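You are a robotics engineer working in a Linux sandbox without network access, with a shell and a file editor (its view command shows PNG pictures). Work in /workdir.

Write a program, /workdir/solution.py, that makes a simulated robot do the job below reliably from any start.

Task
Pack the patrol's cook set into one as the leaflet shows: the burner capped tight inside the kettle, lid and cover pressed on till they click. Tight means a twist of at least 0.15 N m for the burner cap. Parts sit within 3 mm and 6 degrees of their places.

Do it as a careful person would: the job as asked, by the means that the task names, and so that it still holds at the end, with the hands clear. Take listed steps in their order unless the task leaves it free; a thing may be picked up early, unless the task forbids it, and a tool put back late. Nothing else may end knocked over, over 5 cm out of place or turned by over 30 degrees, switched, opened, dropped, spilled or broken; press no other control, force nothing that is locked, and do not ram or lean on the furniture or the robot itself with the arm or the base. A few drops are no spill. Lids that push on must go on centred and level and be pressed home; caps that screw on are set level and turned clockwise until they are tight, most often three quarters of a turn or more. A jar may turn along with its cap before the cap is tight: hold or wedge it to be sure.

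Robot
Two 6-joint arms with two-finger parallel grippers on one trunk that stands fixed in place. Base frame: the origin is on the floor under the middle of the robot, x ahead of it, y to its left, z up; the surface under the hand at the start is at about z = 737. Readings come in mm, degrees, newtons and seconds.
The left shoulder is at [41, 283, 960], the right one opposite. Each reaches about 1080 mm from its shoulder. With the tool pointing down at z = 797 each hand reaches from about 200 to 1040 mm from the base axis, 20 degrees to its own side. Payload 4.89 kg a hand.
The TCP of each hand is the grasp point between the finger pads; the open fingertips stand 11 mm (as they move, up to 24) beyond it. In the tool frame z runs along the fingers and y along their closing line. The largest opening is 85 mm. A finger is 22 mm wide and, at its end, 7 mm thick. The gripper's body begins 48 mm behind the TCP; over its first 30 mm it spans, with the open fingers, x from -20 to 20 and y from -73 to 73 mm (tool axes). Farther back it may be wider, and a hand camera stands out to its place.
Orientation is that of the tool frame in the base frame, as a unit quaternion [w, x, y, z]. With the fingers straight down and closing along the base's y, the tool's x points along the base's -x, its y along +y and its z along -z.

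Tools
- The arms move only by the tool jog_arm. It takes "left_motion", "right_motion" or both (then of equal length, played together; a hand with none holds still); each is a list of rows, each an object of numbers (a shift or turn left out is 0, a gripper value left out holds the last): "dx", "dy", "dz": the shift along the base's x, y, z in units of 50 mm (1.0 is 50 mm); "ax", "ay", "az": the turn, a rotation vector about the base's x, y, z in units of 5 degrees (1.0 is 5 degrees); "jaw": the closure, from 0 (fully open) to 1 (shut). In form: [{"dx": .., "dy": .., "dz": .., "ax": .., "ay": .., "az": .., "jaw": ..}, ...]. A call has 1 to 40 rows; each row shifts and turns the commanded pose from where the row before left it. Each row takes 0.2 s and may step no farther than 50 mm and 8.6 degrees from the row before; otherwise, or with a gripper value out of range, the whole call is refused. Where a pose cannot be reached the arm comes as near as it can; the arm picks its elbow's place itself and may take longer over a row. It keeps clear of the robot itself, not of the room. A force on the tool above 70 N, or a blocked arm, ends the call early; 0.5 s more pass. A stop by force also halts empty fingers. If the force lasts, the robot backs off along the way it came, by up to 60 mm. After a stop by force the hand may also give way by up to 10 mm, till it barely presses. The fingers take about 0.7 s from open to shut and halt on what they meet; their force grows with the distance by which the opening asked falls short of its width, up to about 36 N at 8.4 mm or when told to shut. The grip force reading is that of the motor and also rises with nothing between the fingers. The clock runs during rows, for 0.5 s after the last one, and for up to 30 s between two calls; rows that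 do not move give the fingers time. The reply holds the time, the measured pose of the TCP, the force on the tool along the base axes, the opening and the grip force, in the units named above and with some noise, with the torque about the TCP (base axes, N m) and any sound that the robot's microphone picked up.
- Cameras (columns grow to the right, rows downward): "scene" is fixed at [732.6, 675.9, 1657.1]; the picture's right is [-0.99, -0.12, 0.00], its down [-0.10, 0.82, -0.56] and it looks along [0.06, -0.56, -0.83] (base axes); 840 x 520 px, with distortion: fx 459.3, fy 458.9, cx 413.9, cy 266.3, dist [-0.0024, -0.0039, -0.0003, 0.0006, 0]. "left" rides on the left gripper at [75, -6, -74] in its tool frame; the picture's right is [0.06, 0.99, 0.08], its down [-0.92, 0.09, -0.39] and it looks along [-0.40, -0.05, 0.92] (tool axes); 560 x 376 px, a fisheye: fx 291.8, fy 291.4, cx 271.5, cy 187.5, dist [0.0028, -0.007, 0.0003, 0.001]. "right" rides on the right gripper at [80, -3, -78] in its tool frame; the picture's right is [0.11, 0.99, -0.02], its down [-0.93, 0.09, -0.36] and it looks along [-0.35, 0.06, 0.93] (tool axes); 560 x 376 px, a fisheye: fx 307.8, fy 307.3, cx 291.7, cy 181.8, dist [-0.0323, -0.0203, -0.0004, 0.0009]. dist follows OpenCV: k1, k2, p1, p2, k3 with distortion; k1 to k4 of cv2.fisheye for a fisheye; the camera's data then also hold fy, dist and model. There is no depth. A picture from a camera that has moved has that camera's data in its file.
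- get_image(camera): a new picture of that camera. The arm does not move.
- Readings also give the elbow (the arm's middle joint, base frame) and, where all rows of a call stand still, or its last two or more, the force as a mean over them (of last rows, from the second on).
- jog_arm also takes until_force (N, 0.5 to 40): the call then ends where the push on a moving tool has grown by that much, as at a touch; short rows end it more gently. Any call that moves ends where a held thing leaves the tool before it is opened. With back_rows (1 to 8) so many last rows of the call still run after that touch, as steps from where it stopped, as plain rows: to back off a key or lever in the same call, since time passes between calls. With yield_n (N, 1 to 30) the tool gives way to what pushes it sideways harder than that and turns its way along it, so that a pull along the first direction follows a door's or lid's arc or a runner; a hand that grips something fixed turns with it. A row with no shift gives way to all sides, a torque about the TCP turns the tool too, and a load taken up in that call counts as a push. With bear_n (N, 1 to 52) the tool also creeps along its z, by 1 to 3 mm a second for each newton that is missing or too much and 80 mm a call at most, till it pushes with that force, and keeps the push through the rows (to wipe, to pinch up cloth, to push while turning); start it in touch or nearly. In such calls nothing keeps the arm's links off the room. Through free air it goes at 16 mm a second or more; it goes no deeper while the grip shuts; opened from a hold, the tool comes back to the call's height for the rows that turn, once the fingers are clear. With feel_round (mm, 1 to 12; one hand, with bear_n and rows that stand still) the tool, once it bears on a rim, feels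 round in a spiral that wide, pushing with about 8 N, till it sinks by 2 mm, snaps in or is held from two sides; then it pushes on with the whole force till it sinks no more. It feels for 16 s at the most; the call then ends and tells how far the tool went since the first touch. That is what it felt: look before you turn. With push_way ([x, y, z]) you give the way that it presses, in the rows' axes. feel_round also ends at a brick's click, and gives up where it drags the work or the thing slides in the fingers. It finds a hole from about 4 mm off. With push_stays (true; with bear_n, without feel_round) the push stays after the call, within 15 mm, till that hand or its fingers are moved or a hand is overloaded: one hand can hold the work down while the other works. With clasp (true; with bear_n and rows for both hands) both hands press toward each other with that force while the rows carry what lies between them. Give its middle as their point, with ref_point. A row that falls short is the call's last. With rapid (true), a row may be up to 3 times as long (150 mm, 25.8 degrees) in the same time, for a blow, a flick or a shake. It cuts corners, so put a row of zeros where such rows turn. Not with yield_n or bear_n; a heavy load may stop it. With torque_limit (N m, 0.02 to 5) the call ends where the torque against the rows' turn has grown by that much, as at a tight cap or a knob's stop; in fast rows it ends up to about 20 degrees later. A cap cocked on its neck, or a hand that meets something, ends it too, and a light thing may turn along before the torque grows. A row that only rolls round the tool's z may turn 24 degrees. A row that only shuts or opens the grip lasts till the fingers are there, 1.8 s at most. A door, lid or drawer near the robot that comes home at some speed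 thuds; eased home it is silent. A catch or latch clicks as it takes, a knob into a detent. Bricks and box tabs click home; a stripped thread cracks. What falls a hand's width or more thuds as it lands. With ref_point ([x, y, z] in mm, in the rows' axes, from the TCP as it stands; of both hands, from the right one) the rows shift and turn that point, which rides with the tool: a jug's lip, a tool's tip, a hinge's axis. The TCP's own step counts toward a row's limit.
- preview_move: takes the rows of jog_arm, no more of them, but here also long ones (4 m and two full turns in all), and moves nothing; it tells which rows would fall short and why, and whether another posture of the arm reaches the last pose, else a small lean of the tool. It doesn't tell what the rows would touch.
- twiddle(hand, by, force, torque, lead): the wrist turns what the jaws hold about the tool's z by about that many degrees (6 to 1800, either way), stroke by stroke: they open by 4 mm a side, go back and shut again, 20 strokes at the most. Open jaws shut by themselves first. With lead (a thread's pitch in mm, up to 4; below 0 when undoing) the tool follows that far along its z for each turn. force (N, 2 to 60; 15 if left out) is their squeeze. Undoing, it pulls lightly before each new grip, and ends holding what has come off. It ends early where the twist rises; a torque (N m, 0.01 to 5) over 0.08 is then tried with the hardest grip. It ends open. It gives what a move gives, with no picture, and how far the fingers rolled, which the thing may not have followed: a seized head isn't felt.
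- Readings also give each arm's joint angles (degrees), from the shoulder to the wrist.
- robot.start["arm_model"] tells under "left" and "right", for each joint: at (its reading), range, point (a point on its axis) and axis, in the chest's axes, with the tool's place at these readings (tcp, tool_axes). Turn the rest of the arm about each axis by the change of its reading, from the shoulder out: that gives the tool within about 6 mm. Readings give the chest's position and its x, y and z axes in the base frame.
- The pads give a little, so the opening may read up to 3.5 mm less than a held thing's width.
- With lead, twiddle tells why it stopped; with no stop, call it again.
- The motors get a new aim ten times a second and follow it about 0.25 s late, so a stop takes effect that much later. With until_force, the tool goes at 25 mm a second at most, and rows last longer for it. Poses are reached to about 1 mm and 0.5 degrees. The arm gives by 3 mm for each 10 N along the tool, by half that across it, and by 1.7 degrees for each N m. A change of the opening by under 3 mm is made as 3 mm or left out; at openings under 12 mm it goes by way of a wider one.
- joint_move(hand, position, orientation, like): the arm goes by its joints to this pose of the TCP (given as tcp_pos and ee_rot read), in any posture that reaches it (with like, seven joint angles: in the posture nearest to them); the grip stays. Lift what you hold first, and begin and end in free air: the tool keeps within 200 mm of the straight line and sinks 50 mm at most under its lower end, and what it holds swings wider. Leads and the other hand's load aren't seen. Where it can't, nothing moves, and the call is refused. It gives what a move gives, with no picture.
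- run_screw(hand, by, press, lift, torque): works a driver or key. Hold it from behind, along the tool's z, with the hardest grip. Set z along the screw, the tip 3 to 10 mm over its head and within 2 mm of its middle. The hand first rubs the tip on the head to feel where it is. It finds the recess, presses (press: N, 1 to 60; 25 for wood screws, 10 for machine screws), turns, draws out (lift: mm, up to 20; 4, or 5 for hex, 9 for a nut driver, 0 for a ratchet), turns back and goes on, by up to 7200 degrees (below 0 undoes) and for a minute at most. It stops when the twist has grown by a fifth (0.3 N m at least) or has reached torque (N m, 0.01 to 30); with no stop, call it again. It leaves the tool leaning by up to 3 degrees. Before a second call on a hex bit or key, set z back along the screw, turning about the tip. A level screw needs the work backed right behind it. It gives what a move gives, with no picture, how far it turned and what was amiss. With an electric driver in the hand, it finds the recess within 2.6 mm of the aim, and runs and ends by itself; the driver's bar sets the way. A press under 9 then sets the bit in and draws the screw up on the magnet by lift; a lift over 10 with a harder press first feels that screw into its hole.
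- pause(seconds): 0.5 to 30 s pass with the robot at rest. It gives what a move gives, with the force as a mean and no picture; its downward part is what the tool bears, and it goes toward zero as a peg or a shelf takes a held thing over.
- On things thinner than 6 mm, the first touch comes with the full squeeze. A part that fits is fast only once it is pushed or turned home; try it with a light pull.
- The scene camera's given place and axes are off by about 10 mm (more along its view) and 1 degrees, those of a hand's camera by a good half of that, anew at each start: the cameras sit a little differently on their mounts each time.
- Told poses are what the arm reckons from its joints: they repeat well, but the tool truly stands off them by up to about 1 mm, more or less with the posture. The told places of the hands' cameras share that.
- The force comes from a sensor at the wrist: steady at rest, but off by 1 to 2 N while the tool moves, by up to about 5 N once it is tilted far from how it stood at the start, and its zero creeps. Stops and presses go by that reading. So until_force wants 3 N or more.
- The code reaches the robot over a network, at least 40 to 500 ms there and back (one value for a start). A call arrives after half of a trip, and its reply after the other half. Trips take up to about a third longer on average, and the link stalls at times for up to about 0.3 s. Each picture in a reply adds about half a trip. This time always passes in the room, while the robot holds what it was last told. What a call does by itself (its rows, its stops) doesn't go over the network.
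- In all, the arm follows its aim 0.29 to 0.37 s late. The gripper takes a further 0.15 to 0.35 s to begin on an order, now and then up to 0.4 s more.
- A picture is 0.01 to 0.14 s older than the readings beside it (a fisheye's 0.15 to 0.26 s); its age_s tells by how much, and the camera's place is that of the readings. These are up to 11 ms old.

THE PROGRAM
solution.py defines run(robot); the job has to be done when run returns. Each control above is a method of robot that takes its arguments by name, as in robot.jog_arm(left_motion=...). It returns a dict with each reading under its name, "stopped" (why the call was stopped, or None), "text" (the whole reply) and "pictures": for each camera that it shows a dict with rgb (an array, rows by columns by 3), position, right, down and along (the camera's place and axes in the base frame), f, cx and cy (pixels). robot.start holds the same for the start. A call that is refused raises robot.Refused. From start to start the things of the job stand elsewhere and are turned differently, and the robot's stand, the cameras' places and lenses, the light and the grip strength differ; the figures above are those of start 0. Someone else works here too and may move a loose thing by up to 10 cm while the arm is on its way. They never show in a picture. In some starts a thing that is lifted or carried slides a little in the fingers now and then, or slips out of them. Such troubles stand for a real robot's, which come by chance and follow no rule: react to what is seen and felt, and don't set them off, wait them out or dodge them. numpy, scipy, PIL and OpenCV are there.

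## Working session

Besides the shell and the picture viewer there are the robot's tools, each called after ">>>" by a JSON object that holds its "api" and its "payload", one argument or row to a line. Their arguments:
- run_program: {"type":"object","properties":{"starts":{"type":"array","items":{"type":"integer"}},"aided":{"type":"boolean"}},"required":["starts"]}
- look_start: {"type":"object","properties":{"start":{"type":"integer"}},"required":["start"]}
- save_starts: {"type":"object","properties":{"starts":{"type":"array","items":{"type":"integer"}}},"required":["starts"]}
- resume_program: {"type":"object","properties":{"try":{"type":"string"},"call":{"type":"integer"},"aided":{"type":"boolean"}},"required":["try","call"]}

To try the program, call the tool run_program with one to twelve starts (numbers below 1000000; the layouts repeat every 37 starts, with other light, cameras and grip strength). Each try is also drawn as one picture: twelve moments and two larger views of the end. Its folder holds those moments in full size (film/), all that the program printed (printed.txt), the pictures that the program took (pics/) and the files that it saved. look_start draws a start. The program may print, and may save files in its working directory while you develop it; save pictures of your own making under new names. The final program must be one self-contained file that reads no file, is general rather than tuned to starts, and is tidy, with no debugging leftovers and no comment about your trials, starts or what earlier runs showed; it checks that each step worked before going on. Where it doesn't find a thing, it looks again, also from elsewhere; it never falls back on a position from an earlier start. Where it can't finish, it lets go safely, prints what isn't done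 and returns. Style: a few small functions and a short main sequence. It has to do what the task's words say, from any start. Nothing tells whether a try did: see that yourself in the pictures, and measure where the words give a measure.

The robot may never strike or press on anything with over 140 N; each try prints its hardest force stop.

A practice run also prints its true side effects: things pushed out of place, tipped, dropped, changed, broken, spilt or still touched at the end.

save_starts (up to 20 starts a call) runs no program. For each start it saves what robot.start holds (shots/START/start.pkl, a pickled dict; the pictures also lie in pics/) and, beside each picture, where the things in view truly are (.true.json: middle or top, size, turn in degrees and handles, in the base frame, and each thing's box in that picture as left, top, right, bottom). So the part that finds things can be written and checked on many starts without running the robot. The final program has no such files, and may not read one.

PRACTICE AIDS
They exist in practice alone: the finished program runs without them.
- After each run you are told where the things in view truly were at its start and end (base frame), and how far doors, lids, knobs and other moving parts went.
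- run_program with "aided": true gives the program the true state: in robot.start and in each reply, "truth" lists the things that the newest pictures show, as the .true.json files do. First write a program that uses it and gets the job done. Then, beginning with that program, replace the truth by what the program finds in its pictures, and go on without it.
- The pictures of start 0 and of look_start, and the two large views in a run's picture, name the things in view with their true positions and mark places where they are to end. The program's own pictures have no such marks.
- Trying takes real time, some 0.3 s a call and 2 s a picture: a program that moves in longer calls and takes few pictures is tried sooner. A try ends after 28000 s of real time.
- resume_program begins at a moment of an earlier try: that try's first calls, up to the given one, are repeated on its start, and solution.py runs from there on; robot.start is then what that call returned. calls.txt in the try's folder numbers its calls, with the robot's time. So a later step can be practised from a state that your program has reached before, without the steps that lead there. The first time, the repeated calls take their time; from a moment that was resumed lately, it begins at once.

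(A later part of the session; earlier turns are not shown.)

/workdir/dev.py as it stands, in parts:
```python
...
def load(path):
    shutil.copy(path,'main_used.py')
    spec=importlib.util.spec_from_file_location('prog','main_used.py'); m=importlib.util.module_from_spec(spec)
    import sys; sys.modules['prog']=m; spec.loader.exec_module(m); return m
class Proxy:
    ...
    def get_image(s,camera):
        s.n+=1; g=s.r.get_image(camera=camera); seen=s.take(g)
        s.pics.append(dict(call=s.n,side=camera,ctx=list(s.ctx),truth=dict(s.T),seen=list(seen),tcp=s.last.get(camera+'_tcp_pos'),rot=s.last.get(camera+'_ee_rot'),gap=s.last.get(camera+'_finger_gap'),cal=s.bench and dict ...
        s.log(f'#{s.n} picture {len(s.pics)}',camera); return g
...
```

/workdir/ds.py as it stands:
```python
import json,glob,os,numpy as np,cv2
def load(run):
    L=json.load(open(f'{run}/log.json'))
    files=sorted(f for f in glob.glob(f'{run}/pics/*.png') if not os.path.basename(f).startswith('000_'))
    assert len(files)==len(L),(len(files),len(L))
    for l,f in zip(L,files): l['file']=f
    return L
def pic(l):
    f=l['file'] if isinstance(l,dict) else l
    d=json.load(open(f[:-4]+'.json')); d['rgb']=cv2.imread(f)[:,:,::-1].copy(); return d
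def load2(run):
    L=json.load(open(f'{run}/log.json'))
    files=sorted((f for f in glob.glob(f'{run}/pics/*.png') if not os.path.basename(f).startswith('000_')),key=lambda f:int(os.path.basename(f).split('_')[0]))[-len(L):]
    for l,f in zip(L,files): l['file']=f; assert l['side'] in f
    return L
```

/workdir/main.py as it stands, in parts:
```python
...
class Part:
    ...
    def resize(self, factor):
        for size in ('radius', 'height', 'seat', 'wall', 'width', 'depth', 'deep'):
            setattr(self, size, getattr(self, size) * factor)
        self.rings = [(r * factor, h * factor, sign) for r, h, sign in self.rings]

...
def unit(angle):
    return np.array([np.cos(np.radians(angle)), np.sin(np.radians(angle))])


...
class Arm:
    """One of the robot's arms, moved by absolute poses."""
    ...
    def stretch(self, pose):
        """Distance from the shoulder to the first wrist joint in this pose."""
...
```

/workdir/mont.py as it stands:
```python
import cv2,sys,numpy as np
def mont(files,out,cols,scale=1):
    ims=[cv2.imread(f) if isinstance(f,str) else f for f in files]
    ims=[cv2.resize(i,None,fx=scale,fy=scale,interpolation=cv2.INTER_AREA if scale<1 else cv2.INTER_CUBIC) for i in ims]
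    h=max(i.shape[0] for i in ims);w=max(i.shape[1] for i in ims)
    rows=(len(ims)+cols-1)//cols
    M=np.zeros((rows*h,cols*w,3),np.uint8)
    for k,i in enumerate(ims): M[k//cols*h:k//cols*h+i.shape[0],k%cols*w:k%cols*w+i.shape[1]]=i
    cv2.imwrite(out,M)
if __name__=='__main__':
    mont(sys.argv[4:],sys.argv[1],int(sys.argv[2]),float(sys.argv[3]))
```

View /workdir/v/a.png

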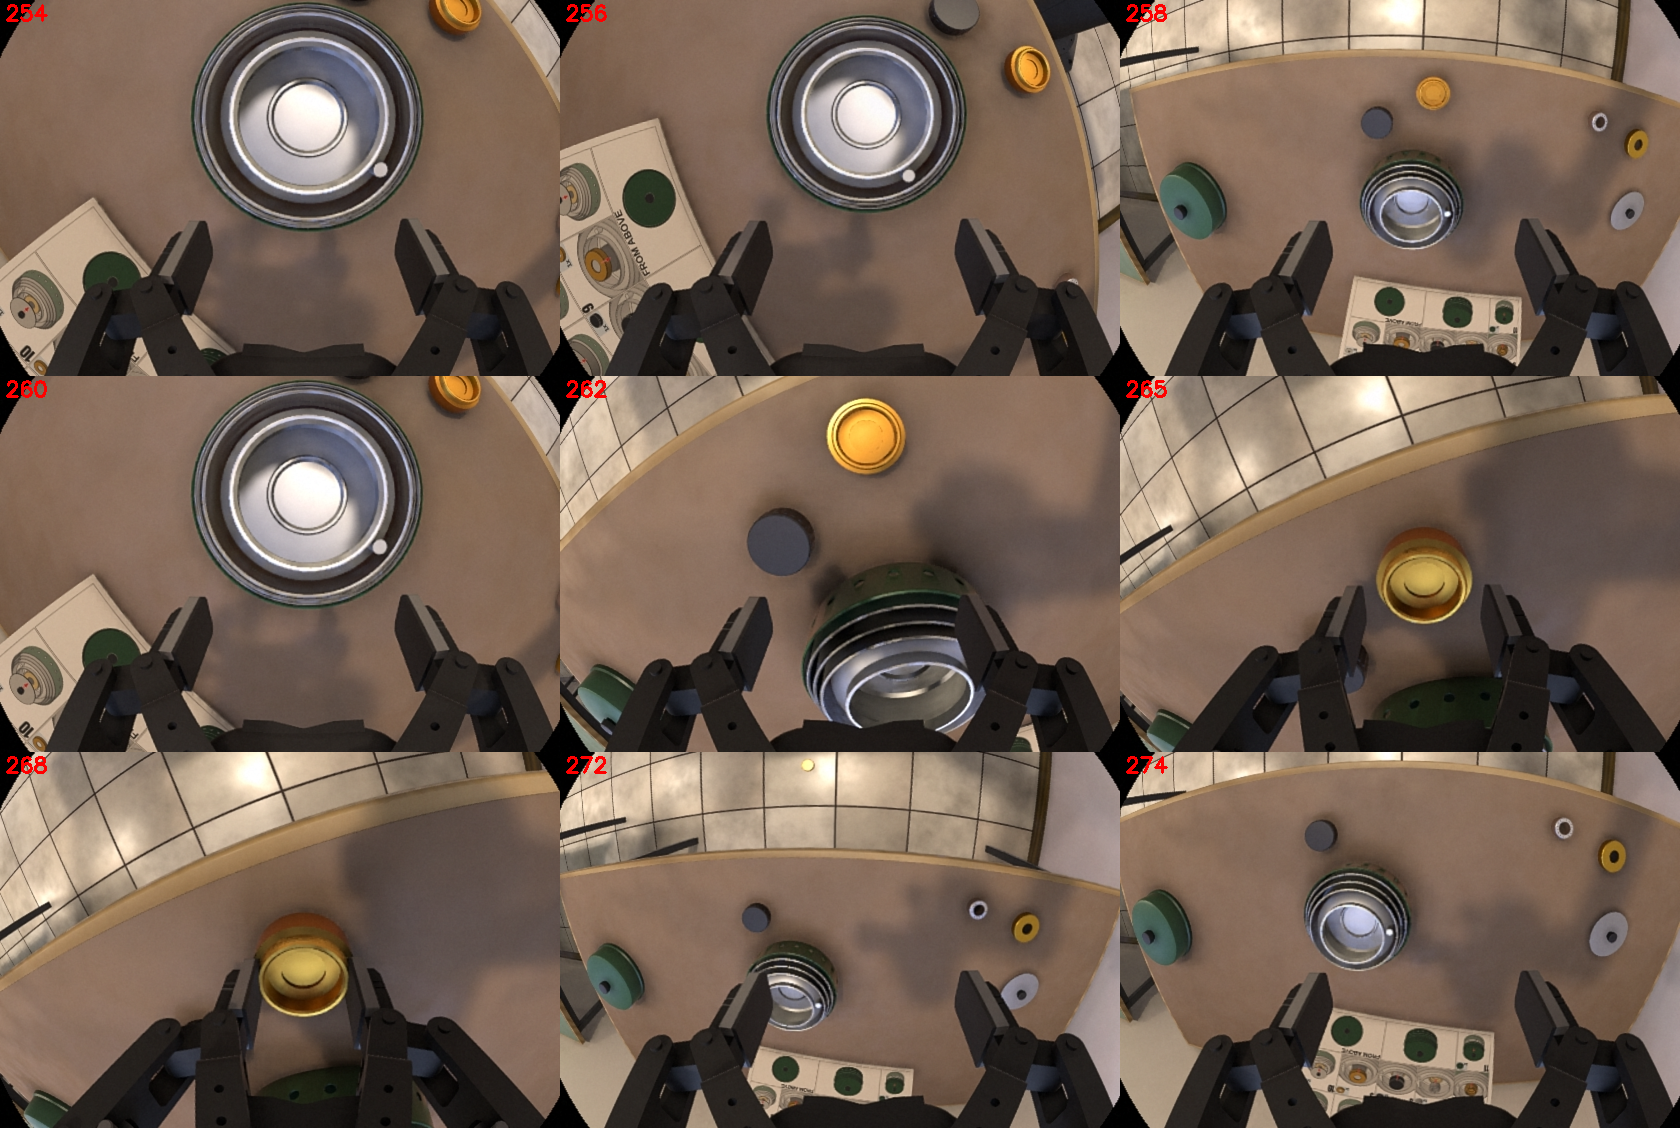

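```bash
cd /workdir && cat dev.py; cat exp/r167.py; cat exp/cfg.json; grep -n get_image runs/052_start189/calls.txt | wc -l; ls runs/052_start189/pics/*.png | sort -V | grep -v /000_ | nl | grep -E '/(265|268|272)_'; grep get_image runs/052_start189/calls.txt | nl | sed -n 62,70p; sed -n 220,237p runs/052_start189/calls.txt
```

```text
"""Development harness: runs a program file with logging."""
import importlib.util, json, time, traceback, functools, inspect, shutil
import numpy as np
np.set_printoptions(precision=2,suppress=True,linewidth=200)
FULL={'cooker stand':'stand','camp kettle':'kettle','spirit burner':'burner','burner cap':'cap','camp kettle lid':'lid','cooker cover':'cover','cook set leaflet':'leaflet'}
def load(path):
    shutil.copy(path,'main_used.py')
    spec=importlib.util.spec_from_file_location('prog','main_used.py'); m=importlib.util.module_from_spec(spec)
    import sys; sys.modules['prog']=m; spec.loader.exec_module(m); return m
class Proxy:
    def __init__(s,robot):
        s.r=robot; s.start=robot.start; s.Refused=robot.Refused; s.n=0; s.t=robot.start.get('time',0); s.T={}; s.depth=0; s.pics=[]; s.moves=[]
        s.f=open('trace.txt','w',buffering=1); s.take(robot.start); s.last=robot.start; s.ctx=[]
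    def take(s,g):
        seen={FULL.get(t['name'],t['name']):t for t in g.get('truth') or []}; s.T.update(seen); return seen
    def log(s,*a): print('  '*s.depth+' '.join(str(x) for x in a),file=s.f)
    def jog_arm(s,**k):
        s.n+=1; side='left' if 'left_motion' in k else 'right'; rows=k[side+'_motion']
        g=s.r.jog_arm(**k); s.t=g['time']; s.last=g
        s.moves.append(dict(call=s.n,side=side,rows=[[r.get(a,0) for a in('dx','dy','dz','ax','ay','az')] for r in rows],tcp=g[side+'_tcp_pos'],rot=g[side+'_ee_rot'],gap=g[side+'_finger_gap'],stopped=g['stopped']))
        tot=np.sum([[r.get(a,0) for a in('dx','dy','dz','ax','ay','az')] for r in rows],0)*[50,50,50,5,5,5]
        jaw=[round(85*(1-r['jaw']),1) for r in rows if 'jaw' in r]
        s.log(f'#{s.n} {s.t:.1f}s',side[0].upper()+('R' if len([1 for a in k if 'motion' in a])>1 else ''),len(rows),tot.round(1).tolist(),jaw or '',{a:b for a,b in k.items() if 'motion' not in a} or '','->',g[side+'_tcp_pos'],'F',g[side+'_ft_force'],'Tz',g[side+'_torque'][2],'gap',g[side+'_finger_gap'],('STOP '+g['stopped'][:90]) if g['stopped'] else '',('HEARD '+str(g.get('heard'))) if g.get('heard') else '')
        return g
    def get_image(s,camera):
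        s.n+=1; g=s.r.get_image(camera=camera); seen=s.take(g)
        s.pics.append(dict(call=s.n,side=camera,ctx=list(s.ctx),truth=dict(s.T),seen=list(seen),tcp=s.last.get(camera+'_tcp_pos'),rot=s.last.get(camera+'_ee_rot'),gap=s.last.get(camera+'_finger_gap'),cal=s.bench and dict(z=s.bench.z,scale=s.bench.parts['stand'].radius/82.8,err=s.bench.arms[camera=='right'].camera_error.tolist(),feet={n:p.foot.tolist() for n,p in s.bench.parts.items()})))
        s.log(f'#{s.n} picture {len(s.pics)}',camera); return g
    def __getattr__(s,name):
        f=getattr(s.r,name)
        def call(**k):
            s.n+=1; g=f(**k); s.log(f'#{s.n}',name,k,g.get('stopped'),g.get('heard')); return g
        return call
def brief(x):
    n=type(x).__name__
    if n=='Part': return f'<{x.name} {np.round(x.foot,1).tolist()}>'
    if n=='Arm': return x.side
    if n in('Bench','View','function'): return ''
    if n in('Grasp','Pivot'): return 'Grasp('+','.join(brief(v) for v in x)+')'
    if isinstance(x,np.ndarray): return str(x.round(2).tolist()) if x.size<10 and x.dtype!=object else f'arr{x.shape}'
    if isinstance(x,(float,np.floating)): return f'{x:.2f}'
    if isinstance(x,(list,tuple)): return '['+','.join(filter(None,(v.name if type(v).__name__=='Part' else brief(v) for v in x)))+']'
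    return str(x)
def trace(px,owner,name,after=None):
    if not hasattr(owner,name): return
    f=getattr(owner,name)
    @functools.wraps(f)
    def g(*a,**k):
        head=name+'('+', '.join(filter(None,[brief(x) for x in a]+[f'{p}={brief(v)}' for p,v in k.items()]))+')'
        px.log('>',head); px.depth+=1; px.ctx.append(head); t=time.process_time()
        try: r=f(*a,**k)
        except BaseException as e:
            px.depth-=1; px.ctx.pop(); px.log('<!',name,type(e).__name__,e); raise
        px.depth-=1; px.ctx.pop(); px.log('<',name,brief(r) if r is not None else '',after(r,*a,**k) if after else '')
        return r
    setattr(owner,name,g)
def attach(robot,path='/workdir/main.py'):
    m=load(path); px=Proxy(robot); px.bench=None
    def err(part,xy):
        t=px.T.get(part.name); return '' if t is None else f'ERR {np.round(xy[:2]-np.array(t["centre"][:2]),1).tolist()} tilt {t["tilt"]} z {t["foot_top_z"]}'
    def state(r,b,*a,**k):
        px.bench=b
        return f'z {b.z:.1f} scale {b.parts["stand"].radius/82.8:.4f} cam {[x.camera_error.round(2).tolist() for x in b.arms]}'+''.join('\n'+'  '*(px.depth+2)+brief(p)+' '+err(p,p.foot) for p in b.parts.values())
    def stack(r,b,part,*a,**k):
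        s0=px.T.get('stand')
        out='STACK '+' '.join(f'{p.name.split()[0]}{np.round(p.foot[:2]-b.stack[0].foot[:2],1).tolist()}' for p in b.stack[1:])
        if s0: out+='\n'+'  '*px.depth+'  TRUE  '+' '.join(f'{p.name.split()[0]}{(np.array(px.T[p.name]["centre"][:2])-s0["centre"][:2]).tolist()}' for p in b.stack[1:] if p.name in px.T)
        return out
    trace(px,m,'locate',lambda r,v,part,*a,**k: err(part,r[0]))
    for n in('calibrate','look_round'): trace(px,m.Bench,n,state)
    for n in('find','touch_table','survey','confirm','close_view','check_way','park'): trace(px,m.Bench,n) if n!='park' else None
    trace(px,m.Bench,'outline_areas',lambda r,b,*a: np.savez('area.npz',*b.areas) or '')
    trace(px,m.Grasp,'seen_slide',lambda r,g,*a,**k: (lambda t: f'true {t["centre"]} tilt {t["tilt"]} z {t["foot_top_z"]}' if t else '')(px.T.get(g.part.name)))
    trace(px,m,'pack',stack); trace(px,m,'centre',stack)
    skip={'locate','pack','centre','row_between','run','unit','apart','grid_between','attitude','angles','outline','fingertip','ring_kernel','match','fit','cook_set','clearance','route','mean_edges','match_lying'}
    for n,f in list(vars(m).items()):
        if inspect.isfunction(f) and f.__module__=='prog' and n not in skip: trace(px,m,n)
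    for k,f in getattr(m,'FASTENERS',{}).items(): m.FASTENERS[k]=getattr(m,f.__name__)
    m.print=lambda *a: (px.log('PRINT',*a),print(f'{px.t:.0f}s #{px.n}',*a))
    return m,px
def run(robot,path='/workdir/main.py',body=None):
    m,px=attach(robot,path); t=time.process_time()
    try: (body or (lambda m,px: m.run(px)))(m,px)
    except BaseException:
        px.log(traceback.format_exc()); print(traceback.format_exc()[-900:])
    json.dump(px.pics,open('log.json','w')); json.dump(px.moves,open('moves.json','w'))
    print(f'END calls {px.n} pictures {len(px.pics)} time {px.t:.0f} cpu {time.process_time()-t:.0f}')
def restore(m,px,run,call,packed):
    L=json.load(open(f'/workdir/runs/{run}/log.json')); L=[l for l in L if l['call']<=call and l['cal']]
    px.start=dict(px.start); px.start['pictures']={k:px.r.get_image(camera=k)['pictures'][k] for k in('left','right')}
    b=m.Bench(px); c=L[-1]['cal']; b.z=c['z']; b.areas=list(np.load(f'/workdir/runs/{run}/area.npz').values()); px.bench=b
    for n,p in b.parts.items(): p.resize(c['scale']); p.foot=np.array(c['feet'][n])
    for a in b.arms: a.camera_error[:]=[l for l in L if l['side']==a.side][-1]['cal']['err']
    b.working=b.arms[L[-1]['side']=='right']; b.stack=list(b.parts.values())[:packed]
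    return b
def show(m,px,b,names):
    b.confirm(b.working,b.stack[0],*[b.parts[n] for n in names]); s=b.stack[0].foot[:2]; T=px.T
    print('seen',' '.join(f'{n[:2]}{(b.parts[n].foot[:2]-s).round(1)}' for n in names),'| true',' '.join(f"{p.name[:2]}{(np.array(T[p.name]['centre'][:2])-T['stand']['centre'][:2]).astype(int)}" for p in b.stack[1:] if p.name in T),"stand",s.round(1))
import sys,glob,os
sys.path.insert(0,'/workdir')
import dev, numpy as np
from ds import pic
def body(m,px):
    F=sorted((f for f in glob.glob('/workdir/runs/035_start167/pics/*.png') if not os.path.basename(f).startswith('000_')),key=lambda f:int(os.path.basename(f).split('_')[0]))
    px.start=dict(px.start); px.start['pictures']={k:px.r.get_image(camera=k)['pictures'][k] for k in('left','right')}
    b=m.Bench(px); V=lambda f: m.View(pic(f),b.arms['right' in os.path.basename(f)].camera_error)
    views=[V(f) for f in F[:12]]; P=b.parts; parts=list(P.values()); dis=[P[n] for n in('stand','cover','lid','simmer ring','flame ring')]
    b.find(views,dis,slack=4); b.calibrate(views,dis,10,(8,8,6,6,4,4,3,2,2)); b.find(views,parts); b.outline_areas(views)
    b.z=b.touch_table(b.arms[0])
    b.calibrate(views+[V(f) for f in F[12:22]],parts,.01,(10,8,6,4,3,2,2,1.5,1.5,1,1))
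    for p in parts[1:5]: p.foot=parts[0].foot+[0,0,p.seat]; b.stack.append(p)
    m.set_upright(b,P['burner']); m.pack(b,'burner'); b.park()
def run(robot): dev.run(robot,'/workdir/cand.py',body=body)
{"run":"021_start116","call":414,"packed":10,"gap":0,"drags":[[2,[-2,2]],[4,[2,0]],[4,[0,-2]],[35,[-3,0]],[3,[2,0]]]}
188
    67	runs/052_start189/pics/265_left.png
    68	runs/052_start189/pics/268_left.png
    69	runs/052_start189/pics/272_left.png
    62	217 493.9 s get_image
    63	219 496.3 s get_image
    64	221 500.2 s get_image
    65	223 503.6 s get_image
    66	225 507.4 s get_image
    67	227 509.8 s get_image
    68	230 514.4 s get_image
    69	234 524.0 s get_image
    70	236 526.6 s get_image
220 500.1 s jog_arm
221 500.2 s get_image
222 503.4 s jog_arm
223 503.6 s get_image
224 507.2 s jog_arm
225 507.4 s get_image
226 509.6 s jog_arm
227 509.8 s get_image
228 511.8 s jog_arm
229 514.2 s jog_arm
230 514.4 s get_image
231 517.9 s jog_arm
232 519.5 s jog_arm
233 523.9 s jog_arm
234 524.0 s get_image
235 526.5 s jog_arm
236 526.6 s get_image
237 529.2 s jog_arm
```

```bash
cd /workdir && cat > exp/peek.py <<'E'
import cv2, numpy as np
def run(robot):
    s=robot.start
    print(s['text'][:1500])
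    for k,p in (s.get('pictures') or {}).items(): cv2.imwrite(f'reply_{k}.png',np.array(p['rgb'])[...,::-1])
    for t in s.get('truth') or []: print(t['name'],t['centre'],t.get('tilt'))
    for i in range(3):
        g=robot.get_image(camera='left')
        print(g.get('time'),[(t['name'],t['centre'],t.get('tilt')) for t in g.get('truth') or [] if any(w in t['name'] for w in('spirit','camp kettle','stand'))])
E
cp exp/peek.py solution.py
```

```text
(no output)
```

>>> {"api": "resume_program", "payload": {
  "try": "052_start189",
  "call": 231,
  "aided": true
}}

```text
start 189: the program ran to its end; ended at 518 s after 3 calls; force stops 0; side effects: cook burner on the floor; picture: runs/053_start189/film.png
truly, at the start (base frame, mm): cooker stand middle [830.0, 44.0, 757.0], turned -82.0 degrees; large billy middle [651.0, -156.0, 759.0], turned -90.0 degrees; medium billy middle [876.0, -165.0, 761.0], turned -118.0 degrees; small billy middle [861.0, 283.0, 763.0], turned -1.0 degrees; camp kettle middle [639.0, 243.0, 763.0], turned 109.0 degrees; spirit burner middle [625.0, 55.0, 745.0], turned -96.0 degrees; flame ring middle [657.0, 347.0, 741.0], turned -8.0 degrees; simmer ring middle [694.0, 460.0, 739.0], turned -73.0 degrees; burner cap middle [669.0, -32.0, 742.0], turned -157.0 degrees; camp kettle lid middle [849.0, 495.0, 744.0], turned -39.0 degrees; cooker cover middle [806.0, -478.0, 771.0], turned -112.0 degrees
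truly, at the end (base frame, mm): cooker stand middle [802.0, 18.0, 757.0], turned -85.0 degrees; large billy middle [803.0, 18.0, 763.0], turned -78.0 degrees; medium billy middle [806.0, 17.0, 769.0], turned -107.0 degrees; small billy middle [809.0, 18.0, 775.0], turned -20.0 degrees; camp kettle middle [812.0, 17.0, 779.0], turned 93.0 degrees; spirit burner middle [394.0, 106.0, 57.0], turned -9.0 degrees; flame ring middle [657.0, 347.0, 741.0], turned -8.0 degrees; simmer ring middle [694.0, 460.0, 739.0], turned -73.0 degrees; burner cap middle [669.0, -32.0, 742.0], turned -157.0 degrees; camp kettle lid middle [849.0, 495.0, 744.0], turned -39.0 degrees; cooker cover middle [806.0, -478.0, 771.0], turned -112.0 degrees; cook set leaflet middle [1142.0, 63.0, 860.0], turned -102.0 degrees
time: 517.9
left_tcp_pos: [776.9, 24.9, 864.6]
left_ee_rot: [0.0, 0.17, 0.985, -0.002]
left_ft_force: [-0.9, 0.1, 0.6]
left_torque: [-0.03, -0.13, 0.01]
left_finger_gap: 0.0
left_grip_force: 58.2
left_joint angles: [19.4, 51.7, 0.0, 55.7, 107.4, 89.8, -0.2]
left_elbow: [372.1, 303.0, 1223.9]
right_tcp_pos: [480.3, -639.9, 1033.3]
right_ee_rot: [-0.001, 0.0, 1.0, 0.0]
right_ft_force: [0.1, -0.5, 0.5]
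right_torque: [0.08, 0.01, -0.01]
right_finger_gap: 85.2
right_grip_force: 0.0
right_joint angles: [-44.0, -2.8, 0.0, 108.9, 106.1, 90.1, -44.0]
right_elbow: [50.4, -400.9, 1383.9]
left joints allow a turn about the tool's z of: [170.0, -170.0]
chest position: [-0.2, 0.1, 960.0]
chest axes: [[1.0, 0.0, 0.0001], [0.0, 1.0, 0.0], [-0.0001, 0.0, 1.0]]
stopped in row 14 (left hand): the held thing left the tool; the commanded pose is now the measured one
cooker stand [802.0, 18.0, 757.0] 0
large billy [803.0, 18.0, 763.0] 0
medium billy [806.0, 17.0, 769.0] 0
small billy [809.0, 18.0, 775.0] 0
camp kettle [812.0, 17.0, 779.0] 0
spirit burner [510.0, 93.0, 591.0] 98
flame ring [657.0, 347.0, 741.0] 0
simmer ring [694.0, 460.0, 739.0] 0
burner cap [669.0, -32.0, 742.0] 0
camp kettle lid [849.0, 495.0, 744.0] 0
cooker cover [806.0, -478.0, 771.0] 0
cook set leaflet [1142.0, 63.0, 860.0] 0
None [('cooker stand', [802.0, 18.0, 757.0], 0), ('camp kettle', [812.0, 17.0, 779.0], 0), ('spirit burner', [485.0, 93.0, 358.0], 100), ('camp kettle lid', [849.0, 495.0, 744.0], 0)]
None [('cooker stand', [802.0, 18.0, 757.0], 0), ('camp kettle', [812.0, 17.0, 779.0], 0), ('spirit burner', [441.0, 96.0, 137.0], 96), ('camp kettle lid', [849.0, 495.0, 744.0], 0)]
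None [('cooker stand', [802.0, 18.0, 757.0], 0), ('camp kettle', [812.0, 17.0, 779.0], 0), ('spirit burner', [410.0, 101.0, 61.0], 90), ('camp kettle lid', [849.0, 495.0, 744.0], 0)]
```

```bash
cd /workdir && cp main.py solution.py && (python3 audit.py 052_start19 052_start200 > /tmp/a52.txt &) ; python3 t_when.py 052_start194; sleep 100; cat /tmp/a52.txt
```

```text
084_right.png [792.2 -18. ] 0.3 la[-2.5  3.1] 0.33 me[-2.1  3.2] 0.47 sm[-4.5 -0.8] 0.30 ke[3.6 3.4] 0.34
186_right.png [795.1   2.6] 0.78 la[ 2.2 -0.9] 0.17
213_right.png [795.3   2.5] 0.65 la[-0.5 -0.8] 0.53 me[-1.9  0.8] 0.33 sm[-0.9  4.4] 0.32 ke[3.5 3. ] 0.33
215_right.png [795.5   2.6] 0.65 la[-0.6 -0.8] 0.53 me[-1.4  1.9] 0.34 sm[2.5 3.7] 0.32 ke[2.6 4.2] 0.30
254_left.png [795.3   3.3] 0.65 la[-0.5 -0.9] 0.52 me[-1.5 -3.2] 0.35 sm[-4.5  2.7] 0.30 ke[1.2 5.5] 0.19
276_left.png [795.1   3.5] 0.66 la[-0.4 -0.7] 0.56 me[ 0.8 -3.1] 0.57 sm[-1.4 -4.4] 0.30 ke[ 4.6 -0.8] 0.39
278_left.png [795.2   3.3] 0.64 la[-0.4 -0.7] 0.56 me[ 0.8 -3.2] 0.57 sm[-2.  -2.4] 0.33 ke[4.9 0.8] 0.32
297_left.png [795.2   3.2] 0.62 la[-0.  -1.3] 0.48 me[-0.8 -0.2] 0.56 sm[-4.   1.9] 0.35 ke[4.6 2. ] 0.36
305_right.png [795.3   2.2] 0.68 la[-0.1 -1.4] 0.46 me[-1.   0.1] 0.55 sm[-3.9  2.9] 0.33 ke[3.3 1.1] 0.39
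327_right.png [795.4   2.3] 0.67 la[-0.2 -1.3] 0.51 me[-1.6  0.5] 0.42 sm[ 0.5 -0.1] 0.50 ke[ 1.4 -1. ] 0.27
333_right.png [795.4   2.3] 0.67 la[-0.2 -1.3] 0.51 me[-1.8  0.5] 0.44 sm[ 0.5 -0.1] 0.51 ke[ 1.3 -0.6] 0.28
362_right.png [795.4   2.5] 0.66 la[-0.2 -1.3] 0.51 me[-2.5  0.5] 0.51 sm[0.7 0.1] 0.68 ke[ 0.4 -0.3] 0.72
505_left.png [795.2   3.1] 0.67 la[-0.1 -1.4] 0.39 me[2.4 1.3] 0.42 sm[ 2. -2.] 0.71 ke[ 2.1 -2.9] 0.76
519_left.png [795.1   3.5] 0.66 la[-0.1 -1.3] 0.56 me[ 2.8 -0.4] 0.48 sm[-0.9  0.3] 0.74 ke[-1.4 -0.1] 0.76
671_left.png [795.1   3.2] 0.63 la[-0.1 -1.5] 0.52 me[-0.3  1.3] 0.60 sm[2.6 2.7] 0.69 ke[1.3 3. ] 0.35
686_left.png [795.2   3.2] 0.66 la[-0.2 -1.4] 0.58 me[1.1 1.5] 0.47 sm[-1.3 -1. ] 0.71 ke[-3.4 -1.3] 0.35
698_left.png [795.2   3.2] 0.65 la[ 0.  -1.3] 0.59 me[-2.6 -1.2] 0.56 sm[0.3 0.1] 0.73 ke[-1.3  0.4] 0.35
700_left.png [795.1   3.3] 0.65 la[ 0.1 -1.3] 0.60 me[-2.6 -1.3] 0.55 sm[0.3 0.1] 0.74 ke[-1.2  0.3] 0.35
715_left.png [795.3   3.2] 0.63 la[ 0.  -1.3] 0.60 me[-2.7 -1.2] 0.57 sm[0.3 0.1] 0.74 ke[ 0.1 -0.1] 0.35
738_right.png [795.2   2.3] 0.69 la[-0.  -1.3] 0.55 me[-2.8 -1.1] 0.55 sm[0.2 0.3] 0.73 ke[-0.1  0.1] 0.35
052_start190 scale 0.967 cover-stand z should be 53.2 | large 0.7 small 0.4 lid 1.0 | simmer 0.5 (abs 0.9) cap 0.4 (abs 1.2) flame 0.9
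052_start191 scale 0.971 cover-stand z should be 53.4 | large 0.5 small 0.5 lid 0.7 | simmer 0.8 (abs 0.2) cap 0.9 (abs 0.2) flame 0.5
052_start192 scale 0.999 cover-stand z should be 54.9 | large 0.7 small 0.6 lid 0.7 | simmer 0.3 (abs 0.5) cap 0.5 (abs 0.4) flame 0.7
052_start193 scale 0.978 cover-stand z should be 53.8 | large 0.6 small 0.8 lid 0.7 | simmer 0.9 (abs 1.4) cap 0.8 (abs 1.3) flame 0.3
```

```bash
cd /workdir && grep -H "left the tool\|slipped" runs/*/printed.txt | sed -e 's/; the commanded.*//' -e 's/printed.txt//' | cut -c1-130; cat t_mid.py; cat t_wall.py | head -30; sleep 120; cat /tmp/a52.txt
```

```text
runs/013_start11/:    397.4 left [727.4, 134.8, 869.6] [-0.1, -0.1, -0.4] stopped in row 15 (left hand): the held thing left the t
runs/014_start0/:    477.4 right [752.2, -19.1, 821.8] [0.1, -0.3, -0.1] stopped in row 5 (right hand): the held thing left the to
runs/014_start0/:    580.5 right [754.6, -19.4, 819.5] [0.3, 0.2, 0.1] stopped in row 5 (right hand): the held thing left the tool
runs/018_start113/:395s #197 burner: stopped in row 4 (right hand): the held thing left the tool
runs/018_start115/:545s #260 flame ring: stopped in row 13 (left hand): the held thing left the tool
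runs/018_start115/:935s #449 cover: stopped in row 19 (right hand): the held thing left the tool
runs/019_start119/:667s #284 flame ring: stopped in row 18 (left hand): the held thing left the tool
runs/020_start116/:793.7 [681.6, 31.2, 824.7] [-0.1, 0.8, 1.6] [-0.08, 0.01, 0.0] 21.6 stopped in row 9 (left hand): the held thin
runs/021_start119/:298s #112 large billy: stopped in row 5 (left hand): the held thing left the tool
runs/021_start123/:456s #215 burner: stopped in row 6 (left hand): the held thing left the tool
runs/024_start129/:226s #84 stand: stopped in row 8 (right hand): the held thing left the tool
runs/024_start129/:469s #195 small billy: stopped in row 5 (right hand): the held thing left the tool
runs/025_start127/:289s #126 medium billy: stopped in row 8 (right hand): the held thing left the tool
runs/025_start130/:723s #330 simmer ring: stopped in row 11 (left hand): the held thing left the tool
runs/025_start133/:803s #387 simmer ring: stopped in row 13 (left hand): the held thing left the tool
runs/026_start135/:448s #203 kettle: stopped in row 5 (right hand): the held thing left the tool
runs/026_start139/:939s #359 simmer ring: stopped in row 15 (left hand): the held thing left the tool
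runs/027_start141/:482s #194 kettle: stopped in row 5 (right hand): the held thing left the tool
runs/027_start144/:201s #68 stand: stopped in row 12 (right hand): the held thing left the tool
runs/027_start144/:519s #204 small billy: stopped in row 7 (right hand): the held thing left the tool
runs/028_start151/:simmer ring: stopped in row 27 (left hand): the held thing left the tool
runs/030_start126/:302s #136 small billy: stopped in row 6 (left hand): the held thing left the tool
runs/030_start144/:808s #339 simmer ring: stopped in row 16 (left hand): the held thing left the tool
runs/031_start159/:kettle: stopped in row 14 (left hand): the held thing left the tool
runs/031_start163/:cover: stopped in row 8 (left hand): the held thing left the tool
runs/031_start165/:cover: stopped in row 7 (left hand): the held thing left the tool
runs/035_start167/:burner: stopped in row 7 (left hand): the held thing left the tool
runs/035_start173/:kettle: stopped in row 15 (right hand): the held thing left the tool
runs/035_start175/:burner: stopped in row 13 (left hand): the held thing left the tool
runs/035_start177/:medium billy: stopped in row 12 (right hand): the held thing left the tool
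runs/040_start126/:burner stopped in row 8 (left hand): the held thing left the tool
runs/048_start133/:simmer ring SETUP stopped in row 11 (left hand): the held thing left the tool
runs/051_start167/:large billy: stopped in row 10 (right hand): the held thing left the tool
runs/052_start191/:medium billy: stopped in row 6 (right hand): the held thing left the tool
runs/052_start192/:large billy: stopped in row 4 (right hand): the held thing left the tool
runs/052_start199/:cover: stopped in row 12 (left hand): the held thing left the tool
runs/053_start189/:stopped in row 14 (left hand): the held thing left the tool
import collections,sys,re
from ds import *
from main import *
from mont import mont
np.set_printoptions(precision=2,suppress=True,linewidth=200)
E=collections.defaultdict(list);ims=[]
for d in sorted(glob.glob('runs/018*')):
    for l in load(d):
        if not l['ctx'] or not re.match(r'close_view\(\w+, <stand',l['ctx'][-1]): continue
        c=l['cal']
        if c['feet']['kettle'][2]<c['z']+1: continue
        v=View(pic(l),np.array(c['err'])); ims.append(cv2.imread(l['file'])[:270,140:420])
        for p in cook_set()[1:5]:
            p.rings=p.rims; p.tint=ANY; p.resize(c['scale']); p.foot=np.r_[l['truth'][p.name]['centre'][:2],c['z']+p.seat]
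            x,s=locate(v,p,5); E[p.name].append([np.hypot(*(x-p.foot[:2])),s])
for k,e in E.items(): e=np.array(e); print(k,e[:,0].round(1),e[:,1])
mont(ims[::4][:6],'v/a.png',3,1.8)
import sys,re,glob,json,collections,numpy as np
from scipy.spatial.transform import Rotation as R
np.set_printoptions(precision=2,suppress=True,linewidth=200)
E=collections.defaultdict(list)
for d in sorted(sum((glob.glob(f'runs/{a}*') for a in sys.argv[1:]),[])):
    T=open(d+'/trace.txt').read().split('\n'); M={m['call']:m for m in json.load(open(d+'/moves.json'))}
    sc=float(re.findall(r'scale ([\d.]+)','\n'.join(T))[-1]); cur=None
    for i,l in enumerate(T):
        m=re.search(r'> (transfer|nudge)\(Grasp\((\w+),<([a-z ]+) \[.*?\]>,[\d.]+,(-?\d+),(-?\d),(\d+)\), (\[.*?\])',l)
        if m: cur=m; hand=None
        if cur and '<!' in l: cur=None
        if cur and '> let_go' in l and hand is None: hand=M[int(re.search(r'#(\d+)',T[i+1])[1])]
        if cur and hand and '> locate(<'+cur[3] in l:
            side=[x for x in T[:i] if 'picture' in x][-1].split()[-1]
            if side==cur[2] and cur[6]=='0':
                p=np.array(eval(re.search(r'locate \[(\[.*?\])',T[i+1])[1])); r=R.from_quat(np.roll(hand['rot'],-1))
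                rel=r.inv().apply(np.r_[p-hand['tcp'][:2],-18]); tg=p-np.array(eval(cur[7]))[:2]
                E[cur[3],cur[1]].append([rel[0],-rel[1]*int(cur[5])/sc,np.hypot(*tg)])
            cur=None
for k in sorted(E):
    e=np.array(E[k]); print(str(k).ljust(30),len(e),'mean',e.mean(0),'std',e.std(0),'max off %.1f'%e[:,2].max(), e[:,1] if len(e)<7 else '')
052_start190 scale 0.967 cover-stand z should be 53.2 | large 0.7 small 0.4 lid 1.0 | simmer 0.5 (abs 0.9) cap 0.4 (abs 1.2) flame 0.9
052_start191 scale 0.971 cover-stand z should be 53.4 | large 0.5 small 0.5 lid 0.7 | simmer 0.8 (abs 0.2) cap 0.9 (abs 0.2) flame 0.5
052_start192 scale 0.999 cover-stand z should be 54.9 | large 0.7 small 0.6 lid 0.7 | simmer 0.3 (abs 0.5) cap 0.5 (abs 0.4) flame 0.7
052_start193 scale 0.978 cover-stand z should be 53.8 | large 0.6 small 0.8 lid 0.7 | simmer 0.9 (abs 1.4) cap 0.8 (abs 1.3) flame 0.3
052_start194 scale 0.964 cover-stand z should be 53.0 | large 1.3 small 0.3 lid 0.2 | simmer 0.9 (abs 0.9) cap 1.4 (abs 1.5) flame 0.9
052_start195 scale 0.979 cover-stand z should be 53.8 | large 1.0 small 0.3 lid 1.1 | simmer 0.7 (abs 1.7) cap 1.1 (abs 2.2) flame 1.1
052_start196 scale 0.965 cover-stand z should be 53.1 | large 0.8 small 1.1 lid 0.5 | simmer 1.0 (abs 1.0) cap 1.2 (abs 1.1) flame 1.4
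052_start197 scale 1.030 cover-stand z should be 56.7 | large 0.9 small 1.0 lid 0.8 | simmer 0.2 (abs 1.0) cap 0.7 (abs 1.4) flame 0.5
```

```bash
cd /workdir && python3 - <<'E'
import cv2,json,numpy as np
from mont import mont
ims=[]
for f in ('052_start194/pics/715_left','052_start194/pics/738_right','052_start194/pics/362_right','052_start189/pics/256_left'):
    im=cv2.imread(f'runs/{f}.png')[:240,170:450]; im=cv2.resize(im,None,fx=2.6,fy=2.6,interpolation=cv2.INTER_CUBIC); ims.append(im)
mont(ims,'v/a.png',2)
E
cat ds.py; ls runs | sed 's/_.*//' | uniq -c | tr '\n' ' '; ls runs/*/log.json | sed 's/_.*//' | uniq -c | tr '\n' ' '
```

```text
import json,glob,os,numpy as np,cv2
def load(run):
    L=json.load(open(f'{run}/log.json'))
    files=sorted(f for f in glob.glob(f'{run}/pics/*.png') if not os.path.basename(f).startswith('000_'))
    assert len(files)==len(L),(len(files),len(L))
    for l,f in zip(L,files): l['file']=f
    return L
def pic(l):
    f=l['file'] if isinstance(l,dict) else l
    d=json.load(open(f[:-4]+'.json')); d['rgb']=cv2.imread(f)[:,:,::-1].copy(); return d
def load2(run):
    L=json.load(open(f'{run}/log.json'))
    files=sorted((f for f in glob.glob(f'{run}/pics/*.png') if not os.path.basename(f).startswith('000_')),key=lambda f:int(os.path.basename(f).split('_')[0]))[-len(L):]
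    for l,f in zip(L,files): l['file']=f; assert l['side'] in f
    return L
      1 002       1 004       1 005       1 006       1 007       1 008       1 009       1 010       1 011       1 012       6 013       1 014       1 015       2 016       1 017       4 018       6 019       1 020       6 021       1 022       1 023       6 024       6 025       7 026       8 027       6 028       1 029       6 030      12 031       1 032       1 033       1 034      12 035       1 036       1 037       1 038       1 039       1 040       1 041       1 042       1 043       1 044       1 045       1 046       1 047       1 048       1 049       1 050      12 051      12 052       1 053       6 runs/013       1 runs/014       1 runs/015       2 runs/016       4 runs/018       6 runs/019       1 runs/020       6 runs/021       1 runs/022       1 runs/023       6 runs/024       6 runs/025       7 runs/026       8 runs/027       1 runs/029       6 runs/030       1 runs/032       1 runs/033       1 runs/034       1 runs/036       1 runs/037       1 runs/038       1 runs/039       1 runs/040       1 runs/041       1 runs/042       1 runs/043       1 runs/044       1 runs/045       1 runs/046       1 runs/047       1 runs/048       1 runs/049       1 runs/050 
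```

View /workdir/v/a.png

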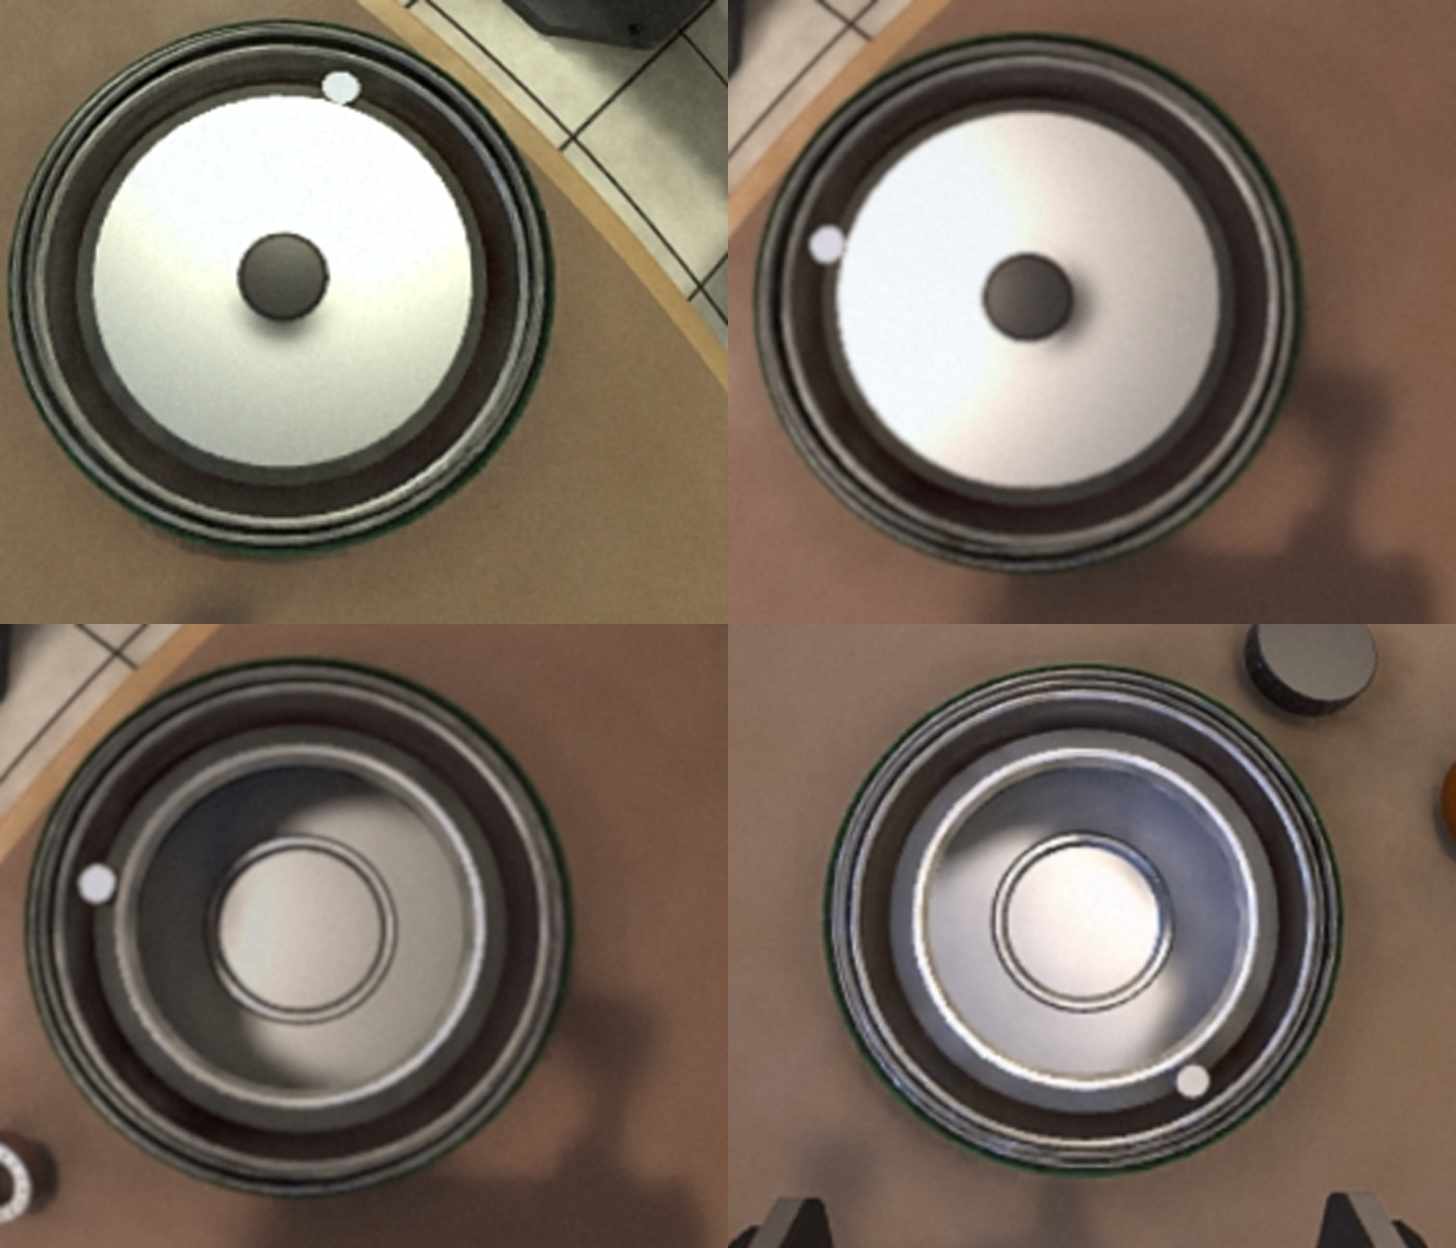

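```bash
cd /workdir && cat /tmp/a52.txt | tail -3; cat t_plan.py | head -40; ls shots | wc -l; python3 - <<'E'
import pickle,numpy as np,main as m
for s in (0,1,5):
    class Rb: start=pickle.load(open(f'shots/{s}/start.pkl','rb'))
    a=m.Arm(Rb,'left'); print(a.base)
    for z in (728,737,750):
      for dz in (75,130):
        for d in range(800,1000):
            p=np.r_[a.base[:2]+d*m.unit(-28),z+dz,0,0,0]
            if a.stretch(p)>m.REACH: print(z,dz,d,end=' | '); break
    print()
E
```

```text
052_start197 scale 1.030 cover-stand z should be 56.7 | large 0.9 small 1.0 lid 0.8 | simmer 0.2 (abs 1.0) cap 0.7 (abs 1.4) flame 0.5
052_start198 scale 0.984 cover-stand z should be 54.1 | large 0.8 small 0.9 lid 0.5 | simmer 0.2 (abs 0.7) cap 0.4 (abs 0.2) flame 0.8
052_start199 scale 1.038 cover-stand z should be 57.1 | large 0.7 small 0.3 lid 1.2 | simmer 1.1 (abs 0.2) cap 1.4 (abs 0.3) flame 1.6
import sys,json,glob,os,pickle,numpy as np,main as m
from ds import load,pic
def bench(d):
    L=load(d); cal={s:[x for x in L if x['cal'] and x['side']==s][-1]['cal'] for s in('left','right')}
    c=cal['left']
    class Rb: start=pickle.load(open('shots/0/start.pkl','rb'))
    b=m.Bench(Rb); b.z=c['z']
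    for n,p in b.parts.items(): p.resize(c['scale']); p.foot=np.array(L[13]['cal']['feet'][n]); p.foot[2]=b.z
    f=f'exp/area_{d[-3:]}.npz'
    if not os.path.exists(f):
        V=[m.View(pic(l),np.array(cal[l['side']]['err'])) for l in L[:12]]; b.outline_areas(V); np.savez(f,*b.areas)
    b.areas=list(np.load(f).values()); return b
out=[]
def transfer(b,g,foot,drop=0):
    p=g.part; lifted=np.r_[foot[:2],b.z+95]
    ok=any(g._replace(twist=t).reaches(lifted) for t in range(-160,161,10))
    if foot[2]<b.z+1: out.append(f'[{p.name} {g.arm.side[0]} lean{g.lean} by {m.apart(foot,p.foot):.0f} gap {b.room(foot[:2],but=[p]).min()-p.radius:.0f}]')
    if not ok: out.append(f'UNREACH {p.name}')
    p.foot=foot
m.transfer=transfer; m.Bench.confirm=m.Bench.check_way=lambda *a:None; m.sits_home=lambda b,p: b.nested(p); m.let_go=lambda *a:None
if __name__=='__main__':
  D={d[-3:]:d for d in sorted(sum((glob.glob(f'runs/{a}*') for a in sys.argv[1:]),[]))}
  for k,d in D.items():
    out.clear()
    try:
        b=bench(d); m.bring_stand_near(b)
        for n in list(b.parts)[1:]: m.pack(b,n)
    except Exception as e: out.append(f'EXC {e!r}')
    print(k,int(k)%37,*out,flush=True)
40
[ 60.  419.8 959.9]
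728 75 910 | 728 130 902 | 737 75 909 | 737 130 900 | 750 75 907 | 750 130 898 | 
[ 59.9 420.  959.9]
728 75 910 | 728 130 902 | 737 75 909 | 737 130 900 | 750 75 907 | 750 130 898 | 
[ 59.8 420.1 960.1]
728 75 910 | 728 130 902 | 737 75 909 | 737 130 900 | 750 75 907 | 750 130 898 | 
```

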